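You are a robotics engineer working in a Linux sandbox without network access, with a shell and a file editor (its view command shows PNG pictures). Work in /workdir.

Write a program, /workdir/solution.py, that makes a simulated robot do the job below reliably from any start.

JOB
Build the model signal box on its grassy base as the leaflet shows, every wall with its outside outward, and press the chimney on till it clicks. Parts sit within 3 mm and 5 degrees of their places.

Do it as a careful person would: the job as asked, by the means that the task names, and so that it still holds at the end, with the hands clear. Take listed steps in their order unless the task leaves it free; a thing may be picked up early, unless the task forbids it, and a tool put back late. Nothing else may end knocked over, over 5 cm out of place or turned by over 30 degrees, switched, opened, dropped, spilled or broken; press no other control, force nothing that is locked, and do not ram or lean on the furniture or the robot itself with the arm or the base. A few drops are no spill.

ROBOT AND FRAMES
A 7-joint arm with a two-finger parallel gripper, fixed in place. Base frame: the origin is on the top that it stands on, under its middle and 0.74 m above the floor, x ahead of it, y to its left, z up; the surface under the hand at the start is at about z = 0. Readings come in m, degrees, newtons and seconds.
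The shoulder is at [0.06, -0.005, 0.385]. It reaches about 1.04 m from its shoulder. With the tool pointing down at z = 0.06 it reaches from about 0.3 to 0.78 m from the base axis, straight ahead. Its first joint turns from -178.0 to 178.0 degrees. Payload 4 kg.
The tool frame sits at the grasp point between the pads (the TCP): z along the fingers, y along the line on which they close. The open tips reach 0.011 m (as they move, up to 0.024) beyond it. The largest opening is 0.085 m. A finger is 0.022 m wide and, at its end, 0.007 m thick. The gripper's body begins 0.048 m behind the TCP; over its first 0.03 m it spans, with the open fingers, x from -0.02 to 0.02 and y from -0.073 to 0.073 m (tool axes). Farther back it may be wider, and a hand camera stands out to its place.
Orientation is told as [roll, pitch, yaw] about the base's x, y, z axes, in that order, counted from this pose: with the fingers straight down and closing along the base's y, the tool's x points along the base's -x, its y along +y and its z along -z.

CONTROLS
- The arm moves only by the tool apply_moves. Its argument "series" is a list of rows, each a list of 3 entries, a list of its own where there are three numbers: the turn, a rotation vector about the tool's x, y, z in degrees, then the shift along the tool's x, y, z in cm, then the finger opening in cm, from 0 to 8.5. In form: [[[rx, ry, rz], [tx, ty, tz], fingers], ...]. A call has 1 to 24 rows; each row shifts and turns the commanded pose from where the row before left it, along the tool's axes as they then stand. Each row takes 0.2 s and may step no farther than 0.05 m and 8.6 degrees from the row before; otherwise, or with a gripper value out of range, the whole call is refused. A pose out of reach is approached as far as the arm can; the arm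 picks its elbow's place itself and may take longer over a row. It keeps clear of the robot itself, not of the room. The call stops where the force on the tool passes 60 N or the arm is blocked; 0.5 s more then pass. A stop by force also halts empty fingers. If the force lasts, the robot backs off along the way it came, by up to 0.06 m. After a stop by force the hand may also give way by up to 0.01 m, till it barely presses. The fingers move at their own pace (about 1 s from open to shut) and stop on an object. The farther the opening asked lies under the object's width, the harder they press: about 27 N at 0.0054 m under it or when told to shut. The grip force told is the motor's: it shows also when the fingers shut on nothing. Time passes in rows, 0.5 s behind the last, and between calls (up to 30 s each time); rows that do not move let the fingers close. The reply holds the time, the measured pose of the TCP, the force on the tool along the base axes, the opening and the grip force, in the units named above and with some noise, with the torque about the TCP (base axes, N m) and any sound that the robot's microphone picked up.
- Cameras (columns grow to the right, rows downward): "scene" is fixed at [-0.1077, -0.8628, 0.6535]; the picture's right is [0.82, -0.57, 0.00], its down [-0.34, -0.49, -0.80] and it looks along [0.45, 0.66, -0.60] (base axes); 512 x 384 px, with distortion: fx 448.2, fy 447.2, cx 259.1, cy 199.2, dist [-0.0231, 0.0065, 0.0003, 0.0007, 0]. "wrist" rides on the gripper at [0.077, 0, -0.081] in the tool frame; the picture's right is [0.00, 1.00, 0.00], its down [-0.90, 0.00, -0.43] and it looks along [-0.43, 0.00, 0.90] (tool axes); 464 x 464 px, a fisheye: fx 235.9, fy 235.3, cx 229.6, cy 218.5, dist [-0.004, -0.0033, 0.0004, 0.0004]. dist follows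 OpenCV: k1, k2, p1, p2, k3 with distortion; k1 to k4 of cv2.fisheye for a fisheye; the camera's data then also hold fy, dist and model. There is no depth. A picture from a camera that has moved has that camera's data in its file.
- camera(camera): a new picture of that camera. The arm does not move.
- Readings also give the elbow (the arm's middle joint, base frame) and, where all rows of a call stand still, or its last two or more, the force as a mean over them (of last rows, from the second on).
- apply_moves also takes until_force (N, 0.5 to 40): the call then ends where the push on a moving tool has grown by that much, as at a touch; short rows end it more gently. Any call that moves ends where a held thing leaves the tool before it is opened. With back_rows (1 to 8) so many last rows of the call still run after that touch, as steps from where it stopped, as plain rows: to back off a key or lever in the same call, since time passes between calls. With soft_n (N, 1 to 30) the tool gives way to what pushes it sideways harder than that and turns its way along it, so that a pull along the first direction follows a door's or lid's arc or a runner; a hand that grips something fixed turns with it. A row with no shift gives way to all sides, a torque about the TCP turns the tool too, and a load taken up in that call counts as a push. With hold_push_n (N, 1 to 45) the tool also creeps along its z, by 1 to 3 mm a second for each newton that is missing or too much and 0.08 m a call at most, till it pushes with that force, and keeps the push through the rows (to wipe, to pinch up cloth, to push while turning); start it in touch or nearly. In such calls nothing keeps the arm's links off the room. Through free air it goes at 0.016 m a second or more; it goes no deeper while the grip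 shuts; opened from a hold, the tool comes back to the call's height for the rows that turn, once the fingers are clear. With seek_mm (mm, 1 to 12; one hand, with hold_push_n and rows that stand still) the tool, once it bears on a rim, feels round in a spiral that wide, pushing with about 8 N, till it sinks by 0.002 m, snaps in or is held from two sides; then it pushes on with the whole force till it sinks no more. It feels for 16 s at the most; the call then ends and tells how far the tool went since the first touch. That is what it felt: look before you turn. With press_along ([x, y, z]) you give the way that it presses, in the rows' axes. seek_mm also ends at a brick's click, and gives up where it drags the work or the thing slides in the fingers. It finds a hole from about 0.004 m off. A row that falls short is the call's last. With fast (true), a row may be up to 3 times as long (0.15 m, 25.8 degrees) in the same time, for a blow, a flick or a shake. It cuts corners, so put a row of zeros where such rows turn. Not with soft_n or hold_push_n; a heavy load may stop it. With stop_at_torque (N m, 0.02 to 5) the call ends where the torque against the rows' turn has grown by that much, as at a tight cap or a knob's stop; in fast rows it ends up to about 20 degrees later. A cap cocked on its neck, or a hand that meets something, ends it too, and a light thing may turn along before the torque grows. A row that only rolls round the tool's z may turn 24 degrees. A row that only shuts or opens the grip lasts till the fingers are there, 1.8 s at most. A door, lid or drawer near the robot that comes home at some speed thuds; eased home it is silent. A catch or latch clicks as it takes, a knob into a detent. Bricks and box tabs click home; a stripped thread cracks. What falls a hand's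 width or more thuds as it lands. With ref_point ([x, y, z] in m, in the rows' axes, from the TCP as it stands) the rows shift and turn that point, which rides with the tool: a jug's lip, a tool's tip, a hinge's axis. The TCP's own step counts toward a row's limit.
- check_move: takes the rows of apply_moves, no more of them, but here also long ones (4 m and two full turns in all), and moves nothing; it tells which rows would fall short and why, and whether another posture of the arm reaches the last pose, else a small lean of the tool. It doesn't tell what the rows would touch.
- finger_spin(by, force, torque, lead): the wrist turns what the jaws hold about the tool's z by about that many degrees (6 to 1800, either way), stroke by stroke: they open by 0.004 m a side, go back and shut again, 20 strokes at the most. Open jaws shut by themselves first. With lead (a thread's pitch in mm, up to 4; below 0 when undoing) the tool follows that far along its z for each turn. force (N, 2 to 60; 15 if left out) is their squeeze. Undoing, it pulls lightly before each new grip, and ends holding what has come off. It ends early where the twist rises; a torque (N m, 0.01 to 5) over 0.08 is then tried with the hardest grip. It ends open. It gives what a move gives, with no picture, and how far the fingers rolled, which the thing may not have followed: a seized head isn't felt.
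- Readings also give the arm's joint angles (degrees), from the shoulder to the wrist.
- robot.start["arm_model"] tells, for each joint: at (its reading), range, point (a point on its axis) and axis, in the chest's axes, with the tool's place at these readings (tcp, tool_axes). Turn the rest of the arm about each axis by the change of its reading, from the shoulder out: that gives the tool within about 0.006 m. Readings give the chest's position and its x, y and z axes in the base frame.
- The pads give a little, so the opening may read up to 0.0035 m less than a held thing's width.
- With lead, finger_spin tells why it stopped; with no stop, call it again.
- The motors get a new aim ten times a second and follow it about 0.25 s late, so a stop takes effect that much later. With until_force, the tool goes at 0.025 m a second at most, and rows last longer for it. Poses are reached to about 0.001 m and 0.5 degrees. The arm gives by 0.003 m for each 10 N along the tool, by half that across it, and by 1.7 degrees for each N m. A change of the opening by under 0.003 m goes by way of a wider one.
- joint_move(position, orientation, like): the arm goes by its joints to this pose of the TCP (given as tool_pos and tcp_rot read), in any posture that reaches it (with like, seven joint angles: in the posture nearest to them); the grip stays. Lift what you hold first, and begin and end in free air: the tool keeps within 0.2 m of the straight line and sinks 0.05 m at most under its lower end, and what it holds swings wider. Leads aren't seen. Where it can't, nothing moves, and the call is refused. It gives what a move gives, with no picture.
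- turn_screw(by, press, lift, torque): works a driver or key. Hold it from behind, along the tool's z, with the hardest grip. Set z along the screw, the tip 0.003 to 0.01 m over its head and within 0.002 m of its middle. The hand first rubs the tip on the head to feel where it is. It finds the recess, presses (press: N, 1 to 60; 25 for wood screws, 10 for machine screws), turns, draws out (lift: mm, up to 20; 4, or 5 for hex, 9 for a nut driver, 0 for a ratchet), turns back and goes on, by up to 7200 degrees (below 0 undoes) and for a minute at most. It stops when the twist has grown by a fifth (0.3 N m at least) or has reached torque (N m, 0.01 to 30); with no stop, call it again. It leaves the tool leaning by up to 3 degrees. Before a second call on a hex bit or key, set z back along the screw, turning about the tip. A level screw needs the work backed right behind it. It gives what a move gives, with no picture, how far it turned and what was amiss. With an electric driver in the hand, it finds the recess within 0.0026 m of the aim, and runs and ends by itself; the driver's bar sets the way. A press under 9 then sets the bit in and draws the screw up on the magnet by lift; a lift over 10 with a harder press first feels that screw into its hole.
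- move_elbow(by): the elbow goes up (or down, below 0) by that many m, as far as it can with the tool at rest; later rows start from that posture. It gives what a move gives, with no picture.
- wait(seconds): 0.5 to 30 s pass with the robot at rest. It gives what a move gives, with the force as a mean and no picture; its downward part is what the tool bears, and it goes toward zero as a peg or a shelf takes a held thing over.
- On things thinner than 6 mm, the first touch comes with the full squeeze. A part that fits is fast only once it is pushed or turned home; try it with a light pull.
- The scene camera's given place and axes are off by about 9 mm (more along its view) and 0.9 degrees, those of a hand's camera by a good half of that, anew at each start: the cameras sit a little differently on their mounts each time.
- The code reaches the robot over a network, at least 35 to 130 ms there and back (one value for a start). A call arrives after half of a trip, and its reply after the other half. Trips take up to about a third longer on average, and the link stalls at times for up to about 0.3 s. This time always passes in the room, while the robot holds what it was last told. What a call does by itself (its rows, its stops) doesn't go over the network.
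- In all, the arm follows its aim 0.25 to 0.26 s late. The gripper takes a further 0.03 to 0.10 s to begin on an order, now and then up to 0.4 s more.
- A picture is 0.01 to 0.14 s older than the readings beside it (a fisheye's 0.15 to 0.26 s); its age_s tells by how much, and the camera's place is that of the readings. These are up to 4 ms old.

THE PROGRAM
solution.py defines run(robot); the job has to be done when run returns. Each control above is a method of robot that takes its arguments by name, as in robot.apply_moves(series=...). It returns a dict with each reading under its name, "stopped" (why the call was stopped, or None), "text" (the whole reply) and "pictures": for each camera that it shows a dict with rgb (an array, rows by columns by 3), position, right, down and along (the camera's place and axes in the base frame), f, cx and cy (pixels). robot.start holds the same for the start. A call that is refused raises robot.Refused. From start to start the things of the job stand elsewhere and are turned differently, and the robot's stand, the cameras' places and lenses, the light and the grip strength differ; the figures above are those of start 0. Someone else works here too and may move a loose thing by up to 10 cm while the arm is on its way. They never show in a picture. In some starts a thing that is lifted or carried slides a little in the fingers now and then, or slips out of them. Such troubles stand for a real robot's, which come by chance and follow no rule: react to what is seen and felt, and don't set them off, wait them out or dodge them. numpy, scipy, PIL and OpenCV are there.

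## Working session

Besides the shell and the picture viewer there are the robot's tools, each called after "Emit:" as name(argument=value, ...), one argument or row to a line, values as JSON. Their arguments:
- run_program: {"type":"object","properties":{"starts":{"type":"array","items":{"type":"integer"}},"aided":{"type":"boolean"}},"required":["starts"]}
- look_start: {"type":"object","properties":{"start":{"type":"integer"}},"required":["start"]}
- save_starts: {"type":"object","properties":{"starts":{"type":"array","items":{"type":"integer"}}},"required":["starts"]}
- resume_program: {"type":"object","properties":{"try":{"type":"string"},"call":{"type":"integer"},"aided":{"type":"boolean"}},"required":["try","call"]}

Start 0 reads:
time: 0.0
tool_pos: [0.5198, -0.1977, 0.3326]
tcp_rot: [0.0, 0.0, 0.0]
ft_force: [-0.8, -0.1, -0.2]
torque: [0.0, -0.03, -0.02]
gripper_width: 0.0851
gripper_force: 0.1
joint angles: [-0.9, 32.1, 37.4, 82.2, -19.8, 72.4, -140.0]
elbow: [0.2849, -0.012, 0.7382]
chest position: [-0.0001, -0.0001, 0.3848]
chest axes: [[1.0, 0.0, 0.0], [0.0, 1.0, 0.0], [0.0, 0.0, 1.0]]
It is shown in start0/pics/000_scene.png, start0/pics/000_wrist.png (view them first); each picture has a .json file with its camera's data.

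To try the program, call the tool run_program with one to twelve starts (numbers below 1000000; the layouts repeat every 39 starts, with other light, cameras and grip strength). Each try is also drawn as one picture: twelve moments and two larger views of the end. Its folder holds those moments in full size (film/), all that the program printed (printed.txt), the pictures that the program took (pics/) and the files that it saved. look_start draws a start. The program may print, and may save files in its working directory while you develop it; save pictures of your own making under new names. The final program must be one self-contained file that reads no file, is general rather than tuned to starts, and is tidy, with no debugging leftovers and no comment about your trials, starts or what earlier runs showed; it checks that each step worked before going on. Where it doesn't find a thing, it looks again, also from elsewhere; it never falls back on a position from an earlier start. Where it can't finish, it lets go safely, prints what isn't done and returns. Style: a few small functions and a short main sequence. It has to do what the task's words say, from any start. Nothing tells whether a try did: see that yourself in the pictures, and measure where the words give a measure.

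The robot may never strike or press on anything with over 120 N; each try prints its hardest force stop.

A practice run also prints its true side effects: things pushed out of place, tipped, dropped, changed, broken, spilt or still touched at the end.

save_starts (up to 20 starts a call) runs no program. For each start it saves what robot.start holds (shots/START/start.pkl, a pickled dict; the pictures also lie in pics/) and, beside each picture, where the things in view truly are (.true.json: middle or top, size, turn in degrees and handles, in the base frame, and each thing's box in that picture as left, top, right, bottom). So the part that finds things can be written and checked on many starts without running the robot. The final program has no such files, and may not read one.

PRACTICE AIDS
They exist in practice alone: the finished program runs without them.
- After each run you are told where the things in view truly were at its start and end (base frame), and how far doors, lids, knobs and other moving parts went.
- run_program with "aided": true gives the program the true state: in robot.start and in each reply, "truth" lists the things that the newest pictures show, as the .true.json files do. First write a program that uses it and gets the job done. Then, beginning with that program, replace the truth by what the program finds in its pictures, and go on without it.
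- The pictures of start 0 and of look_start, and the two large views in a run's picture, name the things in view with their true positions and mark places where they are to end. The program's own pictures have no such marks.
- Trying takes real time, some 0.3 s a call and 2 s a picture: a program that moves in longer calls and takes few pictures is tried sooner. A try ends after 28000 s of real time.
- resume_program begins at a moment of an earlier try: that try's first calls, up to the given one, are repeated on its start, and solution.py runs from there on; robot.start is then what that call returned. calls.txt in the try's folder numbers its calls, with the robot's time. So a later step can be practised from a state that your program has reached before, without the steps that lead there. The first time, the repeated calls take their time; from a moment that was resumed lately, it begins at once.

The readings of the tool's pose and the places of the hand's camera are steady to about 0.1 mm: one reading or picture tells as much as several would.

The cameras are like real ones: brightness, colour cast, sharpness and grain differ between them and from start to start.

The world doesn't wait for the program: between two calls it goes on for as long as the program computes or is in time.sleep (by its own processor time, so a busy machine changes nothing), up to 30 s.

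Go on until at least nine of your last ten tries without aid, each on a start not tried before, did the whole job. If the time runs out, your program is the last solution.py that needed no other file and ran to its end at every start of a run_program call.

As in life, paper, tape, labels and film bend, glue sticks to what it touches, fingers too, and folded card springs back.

```bash
cd /workdir; ls -laR . | head -50; cat start0/pics/*.json
```

```text
.:
total 16
drwxr-xr-x  4 agent agent 4096 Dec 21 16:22 .
drwxr-xr-x 22 root  root  4096 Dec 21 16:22 ..
drwxr-xr-x  2 agent agent 4096 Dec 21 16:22 pics
drwxr-xr-x  3 agent agent 4096 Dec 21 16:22 start0

./pics:
total 8
drwxr-xr-x 2 agent agent 4096 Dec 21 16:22 .
drwxr-xr-x 4 agent agent 4096 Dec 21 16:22 ..

./start0:
total 12
drwxr-xr-x 3 agent agent 4096 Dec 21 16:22 .
drwxr-xr-x 4 agent agent 4096 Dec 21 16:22 ..
drwxr-xr-x 2 agent agent 4096 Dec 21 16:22 pics

./start0/pics:
total 568
drwxr-xr-x 2 agent agent   4096 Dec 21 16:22 .
drwxr-xr-x 3 agent agent   4096 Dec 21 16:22 ..
-rw-r--r-- 1 agent agent    278 Jan  1  1970 000_scene.json
-rw-r--r-- 1 agent agent 270331 Jan  1  1970 000_scene.png
-rw-r--r-- 1 agent agent    267 Jan  1  1970 000_wrist.json
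-rw-r--r-- 1 agent agent 294475 Jan  1  1970 000_wrist.png
{"position": [-0.1077, -0.8628, 0.6535], "right": [0.8233, -0.5675, 0.0], "down": [-0.3399, -0.4931, -0.8008], "along": [0.4545, 0.6593, -0.5989], "f": 448.2, "cx": 259.1, "cy": 199.2, "fy": 447.2, "dist": [-0.0231, 0.0065, 0.0003, 0.0007, 0], "model": "radial", "age_s": 0.077}{"position": [0.4426, -0.198, 0.4141], "right": [0.0007, 1.0, -0.0013], "down": [0.903, 0.0, 0.4296], "along": [0.4296, -0.0014, -0.903], "f": 235.9, "cx": 229.6, "cy": 218.5, "fy": 235.3, "dist": [-0.004, -0.0033, 0.0004, 0.0004], "model": "fisheye", "age_s": 0.188}
```

View /workdir/start0/pics/000_scene.png

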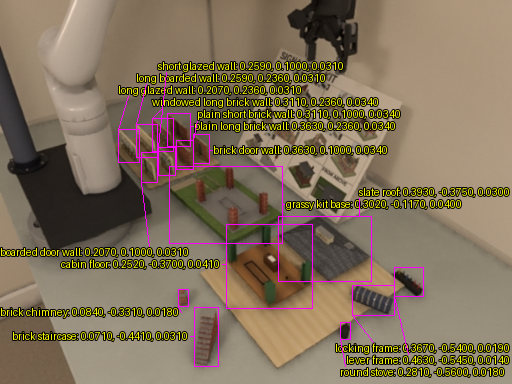

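View /workdir/start0/pics/000_wrist.png

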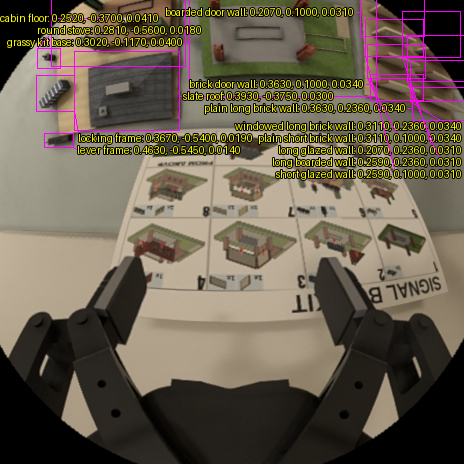

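Emit:
save_starts(
  starts=[0,1,2,3,4,5,6,7,8,9,10,11,12,13,14,15,16,17,18,19],
)

```text
shots/0: start.pkl, pics/000_scene.true.json, pics/000_wrist.true.json
shots/1: start.pkl, pics/000_scene.true.json, pics/000_wrist.true.json
shots/2: start.pkl, pics/000_scene.true.json, pics/000_wrist.true.json
shots/3: start.pkl, pics/000_scene.true.json, pics/000_wrist.true.json
shots/4: start.pkl, pics/000_scene.true.json, pics/000_wrist.true.json
shots/5: start.pkl, pics/000_scene.true.json, pics/000_wrist.true.json
shots/6: start.pkl, pics/000_scene.true.json, pics/000_wrist.true.json
shots/7: start.pkl, pics/000_scene.true.json, pics/000_wrist.true.json
shots/8: start.pkl, pics/000_scene.true.json, pics/000_wrist.true.json
shots/9: start.pkl, pics/000_scene.true.json, pics/000_wrist.true.json
shots/10: start.pkl, pics/000_scene.true.json, pics/000_wrist.true.json
shots/11: start.pkl, pics/000_scene.true.json, pics/000_wrist.true.json
shots/12: start.pkl, pics/000_scene.true.json, pics/000_wrist.true.json
shots/13: start.pkl, pics/000_scene.true.json, pics/000_wrist.true.json
shots/14: start.pkl, pics/000_scene.true.json, pics/000_wrist.true.json
shots/15: start.pkl, pics/000_scene.true.json, pics/000_wrist.true.json
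shots/16: start.pkl, pics/000_scene.true.json, pics/000_wrist.true.json
shots/17: start.pkl, pics/000_scene.true.json, pics/000_wrist.true.json
shots/18: start.pkl, pics/000_scene.true.json, pics/000_wrist.true.json
shots/19: start.pkl, pics/000_scene.true.json, pics/000_wrist.true.json
```

Emit:
look_start(
  start=1,
)

```text
time: 0.0
tool_pos: [0.499, -0.1844, 0.3296]
tcp_rot: [0.0, -0.1, 0.1]
ft_force: [-0.7, -0.4, -0.5]
torque: [0.01, 0.0, 0.0]
gripper_width: 0.0853
gripper_force: 0.0
joint angles: [1.5, 29.2, 38.3, 87.7, -18.8, 69.6, -140.1]
elbow: [0.268, -0.0013, 0.7501]
chest position: [0.0001, -0.0001, 0.3848]
chest axes: [[1.0, 0.0004, 0.0], [-0.0004, 1.0, 0.0], [0.0, 0.0, 1.0]]
pictures: runs/002_start1/pics/000_scene.png, runs/002_start1/pics/000_wrist.png
```

```bash
cd /workdir; ls -R shots/0 runs; cat shots/0/pics/000_scene.true.json; echo; cat shots/0/pics/000_wrist.true.json; python3 -c "
import pickle
d=pickle.load(open('shots/0/start.pkl','rb'))
for k,v in d.items():
    if k!='pictures': print(k,v)
for k,v in d['pictures'].items(): print(k,{a:(b if a!='rgb' else b.shape) for a,b in v.items()})
"; nproc; free -g; python3 -V; pip list 2>/dev/null
```

```text
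runs:
002_start1

runs/002_start1:
pics

runs/002_start1/pics:
000_scene.json
000_scene.png
000_wrist.json
000_wrist.png

shots/0:
pics
start.pkl

shots/0/pics:
000_scene.json
000_scene.png
000_scene.true.json
000_wrist.json
000_wrist.png
000_wrist.true.json
{"time_s": 0.0, "things": [{"name": "grassy kit base", "centre": [0.302, -0.117, 0.04], "size": [0.26, 0.15, 0.079], "yaw": -86.0, "tilt": 0, "foot_top_z": [0.0, 0.079], "box": [169, 166, 282, 243]}, {"name": "windowed long brick wall", "centre": [0.311, 0.236, 0.034], "size": [0.122, 0.005, 0.056], "yaw": -90.0, "tilt": 0, "foot_top_z": [0.006, 0.062], "box": [152, 118, 173, 151]}, {"name": "plain long brick wall", "centre": [0.363, 0.236, 0.034], "size": [0.122, 0.005, 0.056], "yaw": -90.0, "tilt": 0, "foot_top_z": [0.006, 0.062], "box": [167, 113, 190, 146]}, {"name": "plain short brick wall", "centre": [0.311, 0.1, 0.034], "size": [0.076, 0.005, 0.056], "yaw": -90.0, "tilt": 0, "foot_top_z": [0.006, 0.062], "box": [176, 140, 193, 169]}, {"name": "brick door wall", "centre": [0.363, 0.1, 0.034], "size": [0.076, 0.005, 0.056], "yaw": -90.0, "tilt": 0, "foot_top_z": [0.006, 0.062], "box": [193, 134, 209, 163]}, {"name": "long glazed wall", "centre": [0.207, 0.236, 0.031], "size": [0.122, 0.005, 0.05], "yaw": -90.0, "tilt": 0, "foot_top_z": [0.006, 0.056], "box": [118, 129, 139, 162]}, {"name": "long boarded wall", "centre": [0.259, 0.236, 0.031], "size": [0.122, 0.005, 0.05], "yaw": -90.0, "tilt": 0, "foot_top_z": [0.006, 0.056], "box": [136, 124, 157, 157]}, {"name": "boarded door wall", "centre": [0.207, 0.1, 0.031], "size": [0.076, 0.005, 0.05], "yaw": -90.0, "tilt": 0, "foot_top_z": [0.006, 0.056], "box": [141, 152, 157, 182]}, {"name": "short glazed wall", "centre": [0.259, 0.1, 0.031], "size": [0.076, 0.005, 0.05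], "yaw": -90.0, "tilt": 0, "foot_top_z": [0.006, 0.056], "box": [158, 147, 175, 175]}, {"name": "locking frame", "centre": [0.367, -0.54, 0.019], "size": [0.07, 0.018, 0.026], "yaw": -65.0, "tilt": 0, "foot_top_z": [0.006, 0.032], "box": [352, 285, 394, 315]}, {"name": "cabin floor", "centre": [0.252, -0.37, 0.041], "size": [0.146, 0.1, 0.056], "yaw": -90.0, "tilt": 0, "foot_top_z": [0.013, 0.069], "box": [226, 224, 312, 308]}, {"name": "lever frame", "centre": [0.463, -0.545, 0.014], "size": [0.06, 0.014, 0.027], "yaw": 89.0, "tilt": 0, "foot_top_z": [0.0, 0.027], "box": [394, 267, 423, 296]}, {"name": "round stove", "centre": [0.281, -0.56, 0.018], "size": [0.016, 0.016, 0.036], "yaw": -138.0, "tilt": 0, "foot_top_z": [0.0, 0.036], "box": [340, 322, 350, 339]}, {"name": "slate roof", "centre": [0.393, -0.375, 0.03], "size": [0.162, 0.116, 0.048], "yaw": -90.0, "tilt": 0, "foot_top_z": [0.006, 0.054], "box": [278, 216, 371, 281]}, {"name": "brick staircase", "centre": [0.071, -0.441, 0.031], "size": [0.07, 0.022, 0.061], "yaw": 43.0, "tilt": 0, "foot_top_z": [0.0, 0.061], "box": [194, 307, 218, 366]}, {"name": "brick chimney", "centre": [0.084, -0.331, 0.018], "size": [0.016, 0.016, 0.035], "yaw": 61.0, "tilt": 0, "foot_top_z": [0.0, 0.035], "box": [178, 289, 188, 306]}]}
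{"time_s": 0.0, "things": [{"name": "grassy kit base", "centre": [0.302, -0.117, 0.04], "size": [0.26, 0.15, 0.079], "yaw": -86.0, "tilt": 0, "foot_top_z": [0.0, 0.079], "box": [189, -9, 376, 96]}, {"name": "windowed long brick wall", "centre": [0.311, 0.236, 0.034], "size": [0.122, 0.005, 0.056], "yaw": -90.0, "tilt": 0, "foot_top_z": [0.006, 0.062], "box": [410, 60, 470, 101]}, {"name": "plain long brick wall", "centre": [0.363, 0.236, 0.034], "size": [0.122, 0.005, 0.056], "yaw": -90.0, "tilt": 0, "foot_top_z": [0.006, 0.062], "box": [412, 87, 467, 120]}, {"name": "plain short brick wall", "centre": [0.311, 0.1, 0.034], "size": [0.076, 0.005, 0.056], "yaw": -90.0, "tilt": 0, "foot_top_z": [0.006, 0.062], "box": [367, 44, 425, 78]}, {"name": "brick door wall", "centre": [0.363, 0.1, 0.034], "size": [0.076, 0.005, 0.056], "yaw": -90.0, "tilt": 0, "foot_top_z": [0.006, 0.062], "box": [370, 74, 423, 100]}, {"name": "long glazed wall", "centre": [0.207, 0.236, 0.031], "size": [0.122, 0.005, 0.05], "yaw": -90.0, "tilt": 0, "foot_top_z": [0.006, 0.056], "box": [402, 11, 460, 57]}, {"name": "long boarded wall", "centre": [0.259, 0.236, 0.031], "size": [0.122, 0.005, 0.05], "yaw": -90.0, "tilt": 0, "foot_top_z": [0.006, 0.056], "box": [407, 35, 469, 81]}, {"name": "boarded door wall", "centre": [0.207, 0.1, 0.031], "size": [0.076, 0.005, 0.05], "yaw": -90.0, "tilt": 0, "foot_top_z": [0.006, 0.056], "box": [360, -6, 424, 36]}, {"name": "short glazed wall", "centre": [0.259, 0.1, 0.031], "size": [0.076, 0.005, 0.05], "yaw": -90.0, "tilt": 0, "foot_top_z": [0.006, 0.056], "box": [365, 19, 423, 56]}, {"name": "locking frame", "centre": [0.367, -0.54, 0.019], "size": [0.07, 0.018, 0.026], "yaw": -65.0, "tilt": 0, "foot_top_z": [0.006, 0.032], "box": [36, 75, 74, 111]}, {"name": "cabin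 floor", "centre": [0.252, -0.37, 0.041], "size": [0.146, 0.1, 0.056], "yaw": -90.0, "tilt": 0, "foot_top_z": [0.013, 0.069], "box": [51, -28, 185, 66]}, {"name": "lever frame", "centre": [0.463, -0.545, 0.014], "size": [0.06, 0.014, 0.027], "yaw": 89.0, "tilt": 0, "foot_top_z": [0.0, 0.027], "box": [44, 133, 73, 147]}, {"name": "round stove", "centre": [0.281, -0.56, 0.018], "size": [0.016, 0.016, 0.036], "yaw": -138.0, "tilt": 0, "foot_top_z": [0.0, 0.036], "box": [37, 48, 60, 68]}, {"name": "slate roof", "centre": [0.393, -0.375, 0.03], "size": [0.162, 0.116, 0.048], "yaw": -90.0, "tilt": 0, "foot_top_z": [0.006, 0.054], "box": [74, 51, 179, 130]}, {"name": "brick staircase", "centre": [0.071, -0.441, 0.031], "size": [0.07, 0.022, 0.061], "yaw": 43.0, "tilt": 0, "foot_top_z": [0.0, 0.061]}, {"name": "brick chimney", "centre": [0.084, -0.331, 0.018], "size": [0.016, 0.016, 0.035], "yaw": 61.0, "tilt": 0, "foot_top_z": [0.0, 0.035]}]}stopped None
text time: 0.0
tool_pos: [0.5198, -0.1977, 0.3326]
tcp_rot: [0.0, 0.0, 0.0]
ft_force: [-0.8, -0.1, -0.2]
torque: [0.0, -0.03, -0.02]
gripper_width: 0.0851
gripper_force: 0.1
joint angles: [-0.9, 32.1, 37.4, 82.2, -19.8, 72.4, -140.0]
elbow: [0.2849, -0.012, 0.7382]
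chest position: [-0.0001, -0.0001, 0.3848]
chest axes: [[1.0, 0.0, 0.0], [0.0, 1.0, 0.0], [0.0, 0.0, 1.0]]
time 0.0
tool_pos [0.5198, -0.1977, 0.3326]
tcp_rot [0.0, 0.0, 0.0]
ft_force [-0.8, -0.1, -0.2]
torque [0.0, -0.03, -0.02]
gripper_width 0.0851
gripper_force 0.1
joint angles [-0.9, 32.1, 37.4, 82.2, -19.8, 72.4, -140.0]
elbow [0.2849, -0.012, 0.7382]
chest position [-0.0001, -0.0001, 0.3848]
chest axes [[1.0, 0.0, 0.0], [0.0, 1.0, 0.0], [0.0, 0.0, 1.0]]
arm_model {'at': [-0.88, 32.07, 37.41, 82.17, -19.79, 72.38, -139.96], 'range': [[-175.0, 175.0], [-126.0, 126.0], [-175.0, 175.0], [2.0, 145.0], [-175.0, 175.0], [-117.0, 117.0], [-175.0, 175.0]], 'point': [[0.06, 0.0, -0.1283], [0.0599, -0.0054, 0.0], [0.1715, -0.0135, 0.1783], [0.2866, -0.0102, 0.3545], [0.442, -0.133, 0.2894], [0.5195, -0.1978, 0.2574], [0.5196, -0.1977, 0.09]], 'axis': [[0.0, 0.0, 1.0], [0.0154, 0.9999, 0.0], [-0.5309, 0.0082, -0.8474], [0.527, 0.7863, -0.3226], [-0.7298, 0.6132, 0.3024], [0.6433, 0.7656, 0.0001], [-0.0003, 0.0001, 1.0]], 'slides': [False, False, False, False, False, False, False], 'tcp': [0.5197, -0.1977, -0.0521], 'tool_axes': [[-1.0, 0.0, -0.0003], [0.0, 1.0, -0.0001], [0.0003, -0.0001, -1.0]]}
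scene {'position': array([-0.1077, -0.8628,  0.6535]), 'right': array([ 0.8233, -0.5675,  0.    ]), 'down': array([-0.3399, -0.4931, -0.8008]), 'along': array([ 0.4545,  0.6593, -0.5989]), 'f': 448.2, 'cx': 259.1, 'cy': 199.2, 'fy': 447.2, 'dist': array([-0.0231,  0.0065,  0.0003,  0.0007,  0.    ]), 'model': 'radial', 'age_s': 0.077, 'rgb': (384, 512, 3)}
wrist {'position': array([ 0.4426, -0.198 ,  0.4141]), 'right': array([ 7.0e-04,  1.0e+00, -1.3e-03]), 'down': array([0.903 , 0.    , 0.4296]), 'along': array([ 0.4296, -0.0014, -0.903 ]), 'f': 235.9, 'cx': 229.6, 'cy': 218.5, 'fy': 235.3, 'dist': array([-0.004 , -0.0033,  0.0004,  0.0004]), 'model': 'fisheye', 'age_s': 0.188, 'rgb': (464, 464, 3)}
2
               total        used        free      shared  buff/cache   available
Mem:               3           0           3           0           0           3
Swap:              0           0           0
Python 3.13.15
```

View /workdir/runs/002_start1/pics/000_scene.png

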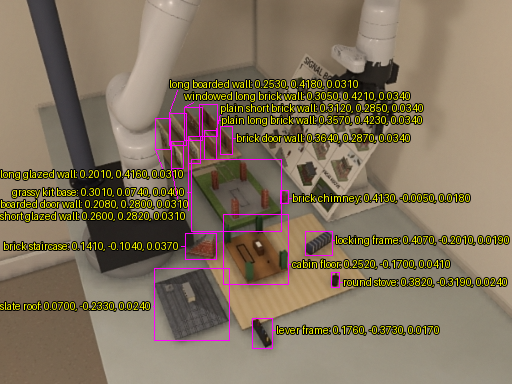

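Emit:
save_starts(
  starts=[20,21,22,23,24,25,26,27,28,29,30,31,32,33,34,35,36,37,38,39],
)

```text
shots/20: start.pkl, pics/000_scene.true.json, pics/000_wrist.true.json
shots/21: start.pkl, pics/000_scene.true.json, pics/000_wrist.true.json
shots/22: start.pkl, pics/000_scene.true.json, pics/000_wrist.true.json
shots/23: start.pkl, pics/000_scene.true.json, pics/000_wrist.true.json
shots/24: start.pkl, pics/000_scene.true.json, pics/000_wrist.true.json
shots/25: start.pkl, pics/000_scene.true.json, pics/000_wrist.true.json
shots/26: start.pkl, pics/000_scene.true.json, pics/000_wrist.true.json
shots/27: start.pkl, pics/000_scene.true.json, pics/000_wrist.true.json
shots/28: start.pkl, pics/000_scene.true.json, pics/000_wrist.true.json
shots/29: start.pkl, pics/000_scene.true.json, pics/000_wrist.true.json
shots/30: start.pkl, pics/000_scene.true.json, pics/000_wrist.true.json
shots/31: start.pkl, pics/000_scene.true.json, pics/000_wrist.true.json
shots/32: start.pkl, pics/000_scene.true.json, pics/000_wrist.true.json
shots/33: start.pkl, pics/000_scene.true.json, pics/000_wrist.true.json
shots/34: start.pkl, pics/000_scene.true.json, pics/000_wrist.true.json
shots/35: start.pkl, pics/000_scene.true.json, pics/000_wrist.true.json
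shots/36: start.pkl, pics/000_scene.true.json, pics/000_wrist.true.json
shots/37: start.pkl, pics/000_scene.true.json, pics/000_wrist.true.json
shots/38: start.pkl, pics/000_scene.true.json, pics/000_wrist.true.json
shots/39: start.pkl, pics/000_scene.true.json, pics/000_wrist.true.json
```

```bash
cd /workdir; cat > mont.py <<'E'
import pickle,numpy as np,cv2,sys
ims=[]
for s in range(20):
    d=pickle.load(open(f'shots/{s}/start.pkl','rb'))
    im=d['pictures']['scene']['rgb'].copy()
    cv2.putText(im,str(s),(5,20),0,0.7,(255,255,0),2)
    ims.append(im)
for k in range(0,18,6):
    m=np.vstack([np.hstack(ims[k+i*3:k+i*3+3]) for i in range(2)])
    cv2.imwrite(f'pics/m{k}.png',m[:,:,::-1])
E
python3 mont.py; python3 -c "
import json
for s in range(20):
    t=json.load(open(f'shots/{s}/pics/000_scene.true.json'))['things']
    print(s,len(t))
    if s<5:
      for x in t: print('   ',x['name'],x['centre'],x['size'],x['yaw'],x['tilt'],x['foot_top_z'],[k for k in x if k not in('name','centre','size','yaw','tilt','foot_top_z','box')])
"
```

```text
0 16
    grassy kit base [0.302, -0.117, 0.04] [0.26, 0.15, 0.079] -86.0 0 [0.0, 0.079] []
    windowed long brick wall [0.311, 0.236, 0.034] [0.122, 0.005, 0.056] -90.0 0 [0.006, 0.062] []
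    plain long brick wall [0.363, 0.236, 0.034] [0.122, 0.005, 0.056] -90.0 0 [0.006, 0.062] []
    plain short brick wall [0.311, 0.1, 0.034] [0.076, 0.005, 0.056] -90.0 0 [0.006, 0.062] []
    brick door wall [0.363, 0.1, 0.034] [0.076, 0.005, 0.056] -90.0 0 [0.006, 0.062] []
    long glazed wall [0.207, 0.236, 0.031] [0.122, 0.005, 0.05] -90.0 0 [0.006, 0.056] []
    long boarded wall [0.259, 0.236, 0.031] [0.122, 0.005, 0.05] -90.0 0 [0.006, 0.056] []
    boarded door wall [0.207, 0.1, 0.031] [0.076, 0.005, 0.05] -90.0 0 [0.006, 0.056] []
    short glazed wall [0.259, 0.1, 0.031] [0.076, 0.005, 0.05] -90.0 0 [0.006, 0.056] []
    locking frame [0.367, -0.54, 0.019] [0.07, 0.018, 0.026] -65.0 0 [0.006, 0.032] []
    cabin floor [0.252, -0.37, 0.041] [0.146, 0.1, 0.056] -90.0 0 [0.013, 0.069] []
    lever frame [0.463, -0.545, 0.014] [0.06, 0.014, 0.027] 89.0 0 [0.0, 0.027] []
    round stove [0.281, -0.56, 0.018] [0.016, 0.016, 0.036] -138.0 0 [0.0, 0.036] []
    slate roof [0.393, -0.375, 0.03] [0.162, 0.116, 0.048] -90.0 0 [0.006, 0.054] []
    brick staircase [0.071, -0.441, 0.031] [0.07, 0.022, 0.061] 43.0 0 [0.0, 0.061] []
    brick chimney [0.084, -0.331, 0.018] [0.016, 0.016, 0.035] 61.0 0 [0.0, 0.035] []
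1 16
    grassy kit base [0.301, 0.074, 0.04] [0.26, 0.15, 0.079] -88.0 0 [0.0, 0.079] []
    windowed long brick wall [0.305, 0.421, 0.034] [0.122, 0.005, 0.056] -87.0 0 [0.006, 0.062] []
    plain long brick wall [0.357, 0.423, 0.034] [0.122, 0.005, 0.056] -87.0 0 [0.006, 0.062] []
    plain short brick wall [0.312, 0.285, 0.034] [0.076, 0.005, 0.056] -87.0 0 [0.006, 0.062] []
    brick door wall [0.364, 0.287, 0.034] [0.076, 0.005, 0.056] -87.0 0 [0.006, 0.062] []
    long glazed wall [0.201, 0.416, 0.031] [0.122, 0.005, 0.05] -87.0 0 [0.006, 0.056] []
    long boarded wall [0.253, 0.418, 0.031] [0.122, 0.005, 0.05] -87.0 0 [0.006, 0.056] []
    boarded door wall [0.208, 0.28, 0.031] [0.076, 0.005, 0.05] -87.0 0 [0.006, 0.056] []
    short glazed wall [0.26, 0.282, 0.031] [0.076, 0.005, 0.05] -87.0 0 [0.006, 0.056] []
    locking frame [0.407, -0.201, 0.019] [0.07, 0.018, 0.026] -164.0 0 [0.006, 0.032] []
    cabin floor [0.252, -0.17, 0.041] [0.146, 0.1, 0.056] -90.0 0 [0.013, 0.069] []
    lever frame [0.176, -0.373, 0.017] [0.06, 0.014, 0.027] -87.0 6 [0.0, 0.033] []
    round stove [0.382, -0.319, 0.024] [0.016, 0.016, 0.036] -112.0 0 [0.006, 0.042] []
    slate roof [0.07, -0.233, 0.024] [0.162, 0.116, 0.048] 90.0 0 [0.0, 0.048] []
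    brick staircase [0.141, -0.104, 0.037] [0.07, 0.022, 0.061] -38.0 0 [0.006, 0.067] []
    brick chimney [0.413, -0.005, 0.018] [0.016, 0.016, 0.035] 102.0 0 [0.0, 0.035] []
2 16
    grassy kit base [0.315, -0.112, 0.04] [0.26, 0.15, 0.079] -92.0 0 [0.0, 0.079] []
    windowed long brick wall [0.311, 0.236, 0.034] [0.122, 0.005, 0.056] -90.0 0 [0.006, 0.062] []
    plain long brick wall [0.363, 0.236, 0.034] [0.122, 0.005, 0.056] -90.0 0 [0.006, 0.062] []
    plain short brick wall [0.311, 0.1, 0.034] [0.076, 0.005, 0.056] -90.0 0 [0.006, 0.062] []
    brick door wall [0.363, 0.1, 0.034] [0.076, 0.005, 0.056] -90.0 0 [0.006, 0.062] []
    long glazed wall [0.207, 0.236, 0.031] [0.122, 0.005, 0.05] -90.0 0 [0.006, 0.056] []
    long boarded wall [0.259, 0.236, 0.031] [0.122, 0.005, 0.05] -90.0 0 [0.006, 0.056] []
    boarded door wall [0.207, 0.1, 0.031] [0.076, 0.005, 0.05] -90.0 0 [0.006, 0.056] []
    short glazed wall [0.259, 0.1, 0.031] [0.076, 0.005, 0.05] -90.0 0 [0.006, 0.056] []
    locking frame [0.076, -0.248, 0.013] [0.07, 0.018, 0.026] -42.0 0 [0.0, 0.026] []
    cabin floor [0.252, -0.37, 0.041] [0.146, 0.1, 0.056] -90.0 0 [0.013, 0.069] []
    lever frame [0.61, -0.418, 0.014] [0.06, 0.014, 0.027] 104.0 0 [0.0, 0.027] []
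    round stove [0.21, -0.519, 0.024] [0.016, 0.016, 0.036] 58.0 0 [0.006, 0.042] []
    slate roof [0.393, -0.375, 0.03] [0.162, 0.116, 0.048] -90.0 0 [0.006, 0.054] []
    brick staircase [0.078, -0.529, 0.031] [0.07, 0.022, 0.061] -18.0 0 [0.0, 0.061] []
    brick chimney [0.158, -0.3, 0.024] [0.016, 0.016, 0.035] 16.0 0 [0.006, 0.041] []
3 16
    grassy kit base [0.342, -0.124, 0.04] [0.26, 0.15, 0.079] -87.0 0 [0.0, 0.079] []
    windowed long brick wall [0.31, 0.238, 0.034] [0.122, 0.005, 0.056] -90.0 0 [0.006, 0.062] []
    plain long brick wall [0.362, 0.239, 0.034] [0.122, 0.005, 0.056] -90.0 0 [0.006, 0.062] []
    plain short brick wall [0.31, 0.102, 0.034] [0.076, 0.005, 0.056] -90.0 0 [0.006, 0.062] []
    brick door wall [0.362, 0.103, 0.034] [0.076, 0.005, 0.056] -90.0 0 [0.006, 0.062] []
    long glazed wall [0.206, 0.238, 0.031] [0.122, 0.005, 0.05] -90.0 0 [0.006, 0.056] []
    long boarded wall [0.258, 0.238, 0.031] [0.122, 0.005, 0.05] -90.0 0 [0.006, 0.056] []
    boarded door wall [0.206, 0.102, 0.031] [0.076, 0.005, 0.05] -90.0 0 [0.006, 0.056] []
    short glazed wall [0.258, 0.102, 0.031] [0.076, 0.005, 0.05] -90.0 0 [0.006, 0.056] []
    locking frame [0.219, -0.528, 0.019] [0.07, 0.018, 0.026] 153.0 0 [0.006, 0.032] []
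    cabin floor [0.385, -0.58, 0.032] [0.146, 0.1, 0.056] -102.0 3 [0.0, 0.064] []
    lever frame [0.078, -0.429, 0.014] [0.06, 0.014, 0.027] -133.0 0 [0.0, 0.027] []
    round stove [0.209, -0.621, 0.018] [0.016, 0.016, 0.036] 107.0 0 [0.0, 0.036] []
    slate roof [0.393, -0.375, 0.03] [0.162, 0.116, 0.048] -90.0 0 [0.006, 0.054] []
    brick staircase [0.181, -0.234, 0.031] [0.07, 0.022, 0.061] 95.0 0 [0.0, 0.061] []
    brick chimney [0.099, -0.298, 0.018] [0.016, 0.016, 0.035] 137.0 0 [0.0, 0.035] []
4 16
    grassy kit base [0.295, -0.12, 0.04] [0.26, 0.15, 0.079] -90.0 0 [0.0, 0.079] []
    windowed long brick wall [0.311, 0.236, 0.034] [0.122, 0.005, 0.056] -90.0 0 [0.006, 0.062] []
    plain long brick wall [0.363, 0.236, 0.034] [0.122, 0.005, 0.056] -90.0 0 [0.006, 0.062] []
    plain short brick wall [0.311, 0.1, 0.034] [0.076, 0.005, 0.056] -90.0 0 [0.006, 0.062] []
    brick door wall [0.363, 0.1, 0.034] [0.076, 0.005, 0.056] -90.0 0 [0.006, 0.062] []
    long glazed wall [0.207, 0.236, 0.031] [0.122, 0.005, 0.05] -90.0 0 [0.006, 0.056] []
    long boarded wall [0.259, 0.236, 0.031] [0.122, 0.005, 0.05] -90.0 0 [0.006, 0.056] []
    boarded door wall [0.207, 0.1, 0.031] [0.076, 0.005, 0.05] -90.0 0 [0.006, 0.056] []
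    short glazed wall [0.259, 0.1, 0.031] [0.076, 0.005, 0.05] -90.0 0 [0.006, 0.056] []
    locking frame [0.065, -0.502, 0.013] [0.07, 0.018, 0.026] 170.0 0 [0.0, 0.026] []
    cabin floor [0.218, -0.582, 0.032] [0.146, 0.1, 0.056] 25.0 3 [0.0, 0.064] []
    lever frame [0.508, -0.499, 0.014] [0.06, 0.014, 0.027] 104.0 0 [0.0, 0.027] []
    round stove [0.493, -0.377, 0.018] [0.016, 0.016, 0.036] -49.0 0 [0.0, 0.036] []
    slate roof [0.393, -0.375, 0.03] [0.162, 0.116, 0.048] -90.0 0 [0.006, 0.054] []
    brick staircase [0.108, -0.269, 0.031] [0.07, 0.022, 0.061] 27.0 0 [0.0, 0.061] []
    brick chimney [0.104, -0.418, 0.018] [0.016, 0.016, 0.035] 150.0 0 [0.0, 0.035] []
5 16
6 16
7 16
8 16
9 16
10 16
11 16
12 16
13 16
14 16
15 16
16 16
17 16
18 16
19 16
```

View /workdir/pics/m0.png

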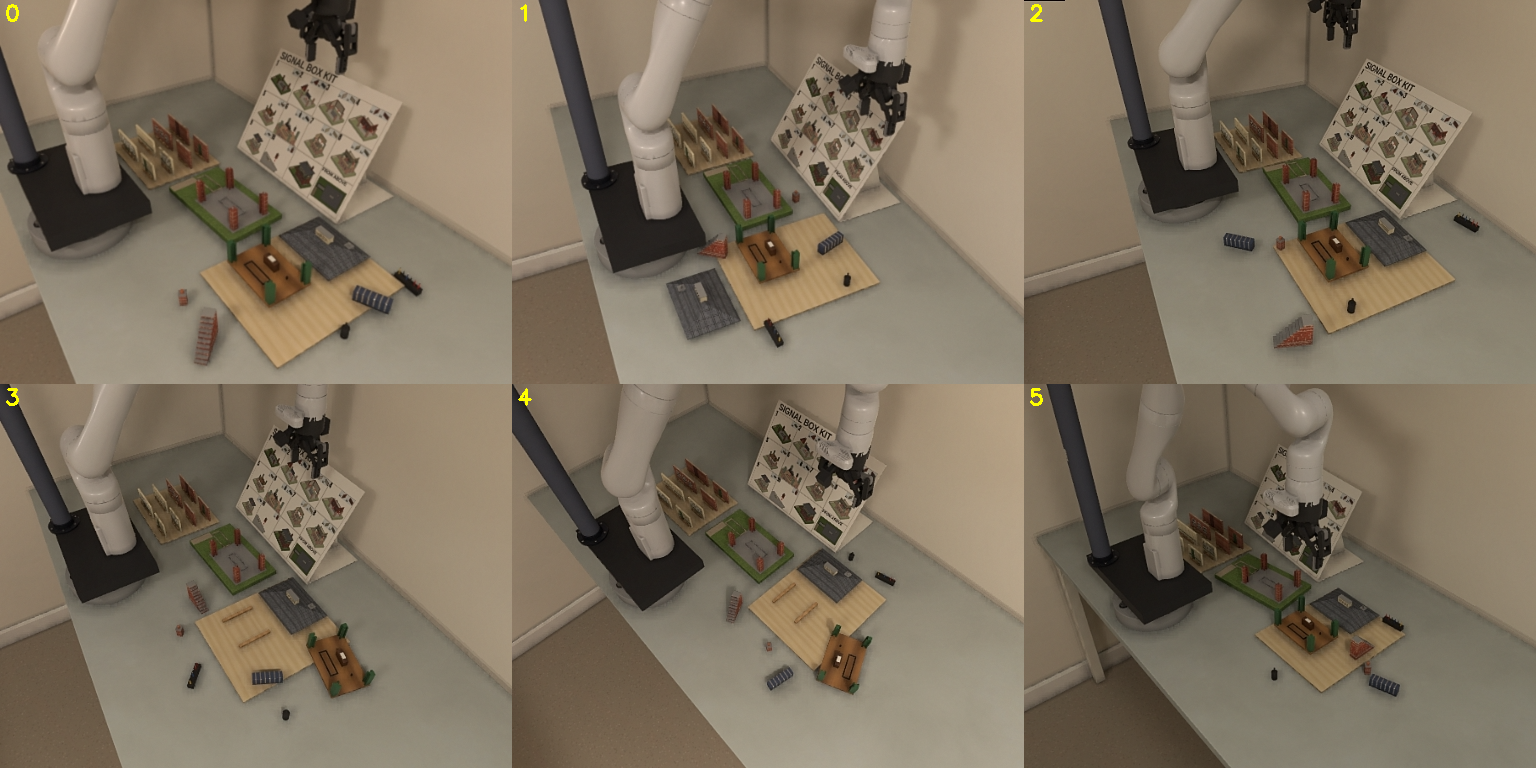

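View /workdir/pics/m6.png

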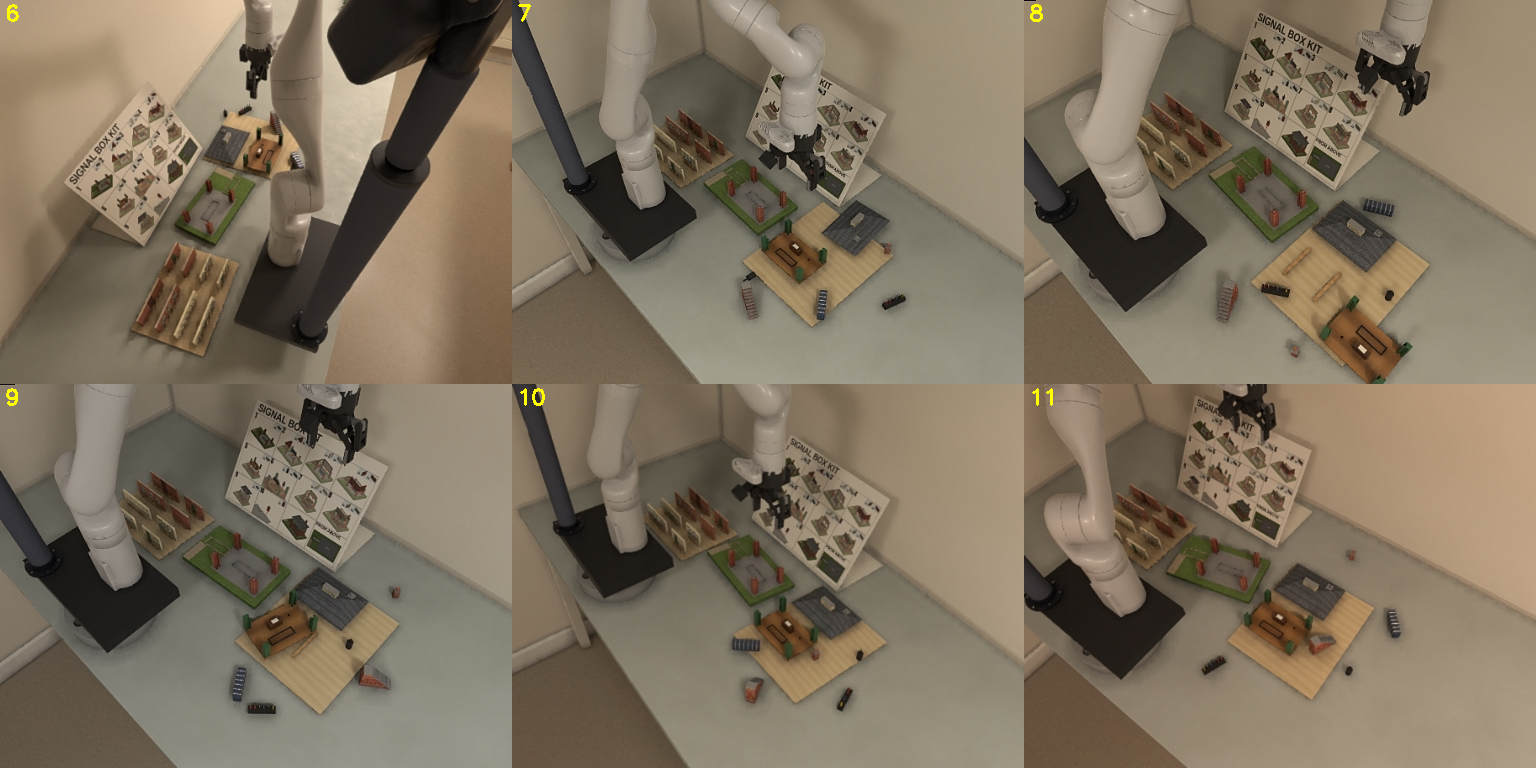

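```bash
cd /workdir; cat > lay.py <<'E'
import json,pickle
short={'grassy kit base':'base','plain long brick wall':'rack','locking frame':'lock','cabin floor':'floor','lever frame':'lever','round stove':'stove','slate roof':'roof','brick staircase':'stair','brick chimney':'chim'}
for s in range(40):
    t={x['name']:x for x in json.load(open(f'shots/{s}/pics/000_scene.true.json'))['things']}
    d=pickle.load(open(f'shots/{s}/start.pkl','rb'))
    o=f"{s:2d} n{len(t)} "
    for k,v in short.items():
        if k in t:
            x=t[k]; o+=f"{v} {x['centre'][0]*1000:.0f},{x['centre'][1]*1000:.0f},{x['foot_top_z'][0]*1000:.0f}/{x['yaw']:.0f}"+(f"t{x['tilt']}" if x['tilt'] else '')+' '
    print(o)
E
python3 lay.py
```

```text
 0 n16 base 302,-117,0/-86 rack 363,236,6/-90 lock 367,-540,6/-65 floor 252,-370,13/-90 lever 463,-545,0/89 stove 281,-560,0/-138 roof 393,-375,6/-90 stair 71,-441,0/43 chim 84,-331,0/61 
 1 n16 base 301,74,0/-88 rack 357,423,6/-87 lock 407,-201,6/-164 floor 252,-170,13/-90 lever 176,-373,0/-87t6 stove 382,-319,6/-112 roof 70,-233,0/90 stair 141,-104,6/-38 chim 413,-5,0/102 
 2 n16 base 315,-112,0/-92 rack 363,236,6/-90 lock 76,-248,0/-42 floor 252,-370,13/-90 lever 610,-418,0/104 stove 210,-519,6/58 roof 393,-375,6/-90 stair 78,-529,0/-18 chim 158,-300,6/16 
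 3 n16 base 342,-124,0/-87 rack 362,239,6/-90 lock 219,-528,6/153 floor 385,-580,0/-102t3 lever 78,-429,0/-133 stove 209,-621,0/107 roof 393,-375,6/-90 stair 181,-234,0/95 chim 99,-298,0/137 
 4 n16 base 295,-120,0/-90 rack 363,236,6/-90 lock 65,-502,0/170 floor 218,-582,0/25t3 lever 508,-499,0/104 stove 493,-377,0/-49 roof 393,-375,6/-90 stair 108,-269,0/27 chim 104,-418,0/150 
 5 n16 base 302,-120,0/-80 rack 363,236,6/-90 lock 270,-631,0/-71 floor 252,-370,13/-90 lever 454,-501,6/-84 stove 91,-436,0/-30 roof 393,-375,6/-90 stair 316,-516,6/-180 chim 279,-569,0/-128 
 6 n16 base 328,-126,0/82 rack 358,237,6/-88 lock 131,-381,0/134t8 floor 252,-370,13/-90 lever 398,-564,0/-115t7 stove 464,-519,0/-115 roof 393,-375,6/-90 stair 254,-519,6/-47 chim 255,-637,0/154 
 7 n16 base 311,-122,0/-92 rack 363,236,6/-90 lock 200,-525,6/38 floor 252,-370,13/-90 lever 342,-636,0/-17 stove 125,-337,-4/91t88 roof 448,-416,6/-174 stair 73,-400,0/65 chim 450,-526,6/-55 
 8 n16 base 334,-78,0/-96 rack 363,286,6/-90 lock 494,-320,0/-63 floor 204,-499,0/90t5 lever 165,-292,6/-58 stove 324,-475,6/-40 roof 393,-325,6/-90 stair 72,-240,0/26 chim 101,-411,0/16 
 9 n16 base 309,-124,0/-87 rack 363,236,6/-90 lock 74,-373,0/-145 floor 239,-345,13/-15 lever 67,-447,0/-48 stove 318,-492,6/-116 roof 393,-375,6/-90 stair 288,-588,0/124 chim 520,-490,0/50 
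10 n16 base 324,-209,0/-95 rack 363,136,6/-90 lock 146,-444,6/139 floor 252,-470,13/-90 lever 246,-707,0/-157 stove 358,-640,6/-148 roof 393,-475,6/-90 stair 91,-558,0/-145 chim 269,-572,6/83 
11 n16 base 306,-69,0/-76 rack 363,286,6/-90 lock 438,-560,0/39 floor 252,-320,13/-90 lever 73,-253,0/160 stove 256,-531,0/-159 roof 393,-325,6/-90 stair 277,-441,6/156 chim 569,-358,0/-164 
12 n16 base 306,-64,0/-93 rack 363,286,6/-90 lock 72,-494,0/-48 floor 373,-545,0/-177t3 lever 219,-309,6/37 stove 292,-226,0/47 roof 370,-317,6/-7 stair 80,-308,0/-158 chim 252,-241,6/109 
13 n16 base 304,-125,0/-94 rack 363,236,6/-90 lock 164,-362,6/-94 floor 252,-370,13/-90 lever 75,-439,0/165 stove 272,-499,6/-65 roof 393,-375,6/-90 stair 71,-510,0/-18 chim 142,-222,0/97 
14 n16 base 278,-170,0/92 rack 363,186,6/-90 lock 70,-499,0/27 floor 223,-465,13/-32 lever 250,-660,0/-33 stove 486,-639,0/-89 roof 432,-521,6/-80 stair 139,-356,6/-1 chim 91,-563,0/10 
15 n16 base 313,68,0/-94 rack 363,436,6/-90 lock 124,-290,0/121t8 floor 273,-179,13/-95 lever 229,-348,0/-45t14 stove 397,-337,6/-24 roof 504,-229,0/-91 stair 382,-193,6/-156 chim 446,-72,0/-89 
16 n16 base 317,-107,0/-84 rack 363,236,6/-90 lock 132,-453,0/-88t22 floor 162,-328,0/1t6 lever 311,-652,0/58 stove 502,-414,0/25 roof 393,-375,6/-90 stair 230,-561,0/-25t10 chim 531,-452,0/-51 
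17 n16 base 295,80,0/-90 rack 363,436,6/-90 lock 164,-227,6/47 floor 306,-175,6/-34t4 lever 137,-97,0/30t11 stove 423,-78,0/-70 roof 534,-293,0/89 stair 413,6,0/85 chim 359,-410,0/-140 
18 n16 base 365,-13,0/-94 rack 363,336,6/-90 lock 91,-465,0/7 floor 273,-301,6/-160t5 lever 56,-250,0/-44 stove 69,-332,0/-7 roof 474,-316,-2/176t5 stair 102,-287,0/-61t90 chim 324,-491,0/-127 
19 n16 base 323,-108,0/-94 rack 363,236,6/-90 lock 178,-216,0/-67 floor 82,-347,0/81t3 lever 392,-617,0/-6 stove 248,-479,6/148 roof 389,-386,6/-90 stair 194,-81,0/79 chim 417,-545,6/-88 
20 n16 base 287,-67,0/-79 rack 313,286,6/-90 lock 49,-442,0/25 floor 14,-309,0/102 lever 368,-340,6/-133 stove 283,-559,0/96 roof 408,-457,-3/-6t6 stair 187,-325,6/-141 chim 117,-336,6/-153 
21 n16 base 276,-125,0/92 rack 363,236,6/-90 lock 75,-467,0/-97 floor 252,-370,13/-90 lever 497,-396,0/-97 stove 407,-646,0/-165 roof 393,-375,6/-90 stair 210,-581,0/159 chim 467,-507,0/145 
22 n16 base 297,-83,0/-86 rack 352,269,6/-87 lock 151,-244,6/-92 floor 265,-415,6/66t3 lever 307,-573,0/64 stove 432,-481,6/77 roof 469,-364,-2/-175t5 stair 72,-508,0/-24 chim 574,-495,0/-48 
23 n16 base 302,-160,0/-86 rack 363,186,6/-90 lock 184,-594,6/75 floor 237,-367,3/-5t11 lever 504,-651,0/83 stove 418,-266,0/-61 roof 350,-652,-1/-88t3 stair 71,-561,0/8 chim 249,-496,6/-9 
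24 n16 base 329,-119,0/85 rack 363,236,6/-90 lock 123,-452,0/-170t6 floor 252,-370,13/-90 lever 474,-621,0/85 stove 474,-516,-4/90t88 roof 381,-391,6/87 stair 24,-567,0/29 chim 590,-431,0/-19 
25 n16 base 304,-124,0/-1 rack 353,221,6/-87 lock 309,-557,0/-151t10 floor 252,-370,13/-90 lever 209,-519,6/-4 stove 622,-466,0/-23 roof 393,-375,6/-90 stair 161,-581,0/-180 chim 124,-504,-1/170t88 
26 n16 base 328,-123,0/117 rack 365,233,6/-91 lock 246,-603,0/90 floor 286,-401,6/89t5 lever 84,-432,0/64 stove 147,-557,0/116 roof 484,-560,-2/151t4 stair 130,-225,0/166 chim 386,-369,6/64 
27 n16 base 322,177,0/-80 rack 363,536,6/-90 lock 523,-279,0/19 floor 252,-70,13/-90 lever 81,-231,0/-83 stove 485,-75,0/-89 roof 393,-75,6/-90 stair 174,-283,0/-7t90 chim 396,-277,0/-107 
28 n16 base 311,-119,0/-91 rack 363,236,6/-90 lock 79,-559,0/103 floor 252,-370,13/-90 lever 545,-535,0/92 stove 186,-576,0/-67 roof 378,-411,6/-86 stair 45,-349,0/-6 chim 435,-210,0/-37 
29 n16 base 295,80,0/-90 rack 363,436,6/-90 lock 80,-241,0/29 floor 227,-282,6/-22t4 lever 369,-372,0/-169t90 stove 454,-314,6/-26 roof 393,-175,6/-90 stair 425,18,0/-176 chim 511,-230,0/144 
30 n16 base 311,-106,0/-92 rack 363,236,6/-90 lock 91,-366,0/-76 floor 247,-395,13/85 lever 239,-626,0/-32 stove 456,-558,0/-118 roof 393,-375,6/-90 stair 31,-548,0/-46 chim 259,-559,0/65 
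31 n16 base 296,91,0/19 rack 363,436,6/-90 lock 264,-372,0/-16t90 floor 252,-170,13/-90 lever 469,-321,0/24t8 stove 497,-195,0/-29 roof 393,-175,6/-90 stair 139,-270,6/2 chim 151,-219,6/89 
32 n16 base 295,-171,0/-92 rack 363,186,6/-90 lock 273,-678,0/170 floor 252,-420,13/-90 lever 446,-662,0/16 stove 167,-553,6/118 roof 393,-425,6/-90 stair 93,-461,0/119 chim 207,-515,6/82 
33 n16 base 308,76,0/-90 rack 363,436,6/-90 lock 285,-330,6/-154 floor 252,-170,13/-90 lever 332,-438,0/113 stove 416,-131,6/178 roof 412,-219,6/1 stair 67,-223,0/5 chim 120,-331,-1/-27t88 
34 n16 base 295,-180,0/-92 rack 363,186,6/-90 lock 269,-616,0/8t90 floor 252,-420,13/-90 lever 66,-450,0/-2 stove 170,-517,6/107 roof 410,-467,6/-171 stair 68,-286,0/-9 chim 422,-233,0/-78 
35 n16 base 295,-170,0/-90 rack 363,186,6/-90 lock 135,-377,0/-136t9 floor 80,-542,0/114t2 lever 364,-580,6/15 stove 483,-525,0/91 roof 393,-425,6/-90 stair 274,-666,0/169 chim 433,-256,0/55 
36 n16 base 295,-70,0/-90 rack 349,283,6/-85 lock 372,-338,6/-98 floor 252,-320,13/-90 lever 78,-364,0/-149 stove 439,-154,0/-20 roof 498,-398,-2/-150t3 stair 395,-218,0/-87t7 chim 86,-232,0/127 
37 n16 base 296,-112,0/-82 rack 363,236,6/-90 lock 88,-272,0/-92 floor 226,-386,13/28 lever 163,-578,0/-21t90 stove 437,-183,0/25 roof 393,-375,6/-90 stair 427,-505,6/87 chim 64,-450,0/-99 
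38 n16 base 300,-132,0/-86 rack 363,236,6/-90 lock 143,-538,0/-159t10 floor 252,-384,13/-90 lever 222,-544,6/143 stove 315,-600,0/-103 roof 393,-388,6/-90 stair 74,-377,0/129 chim 443,-507,6/-166 
39 n16 base 302,-117,0/-86 rack 363,236,6/-90 lock 367,-540,6/-65 floor 252,-370,13/-90 lever 463,-545,0/89 stove 281,-560,0/-138 roof 393,-375,6/-90 stair 71,-441,0/43 chim 84,-331,0/61 
```

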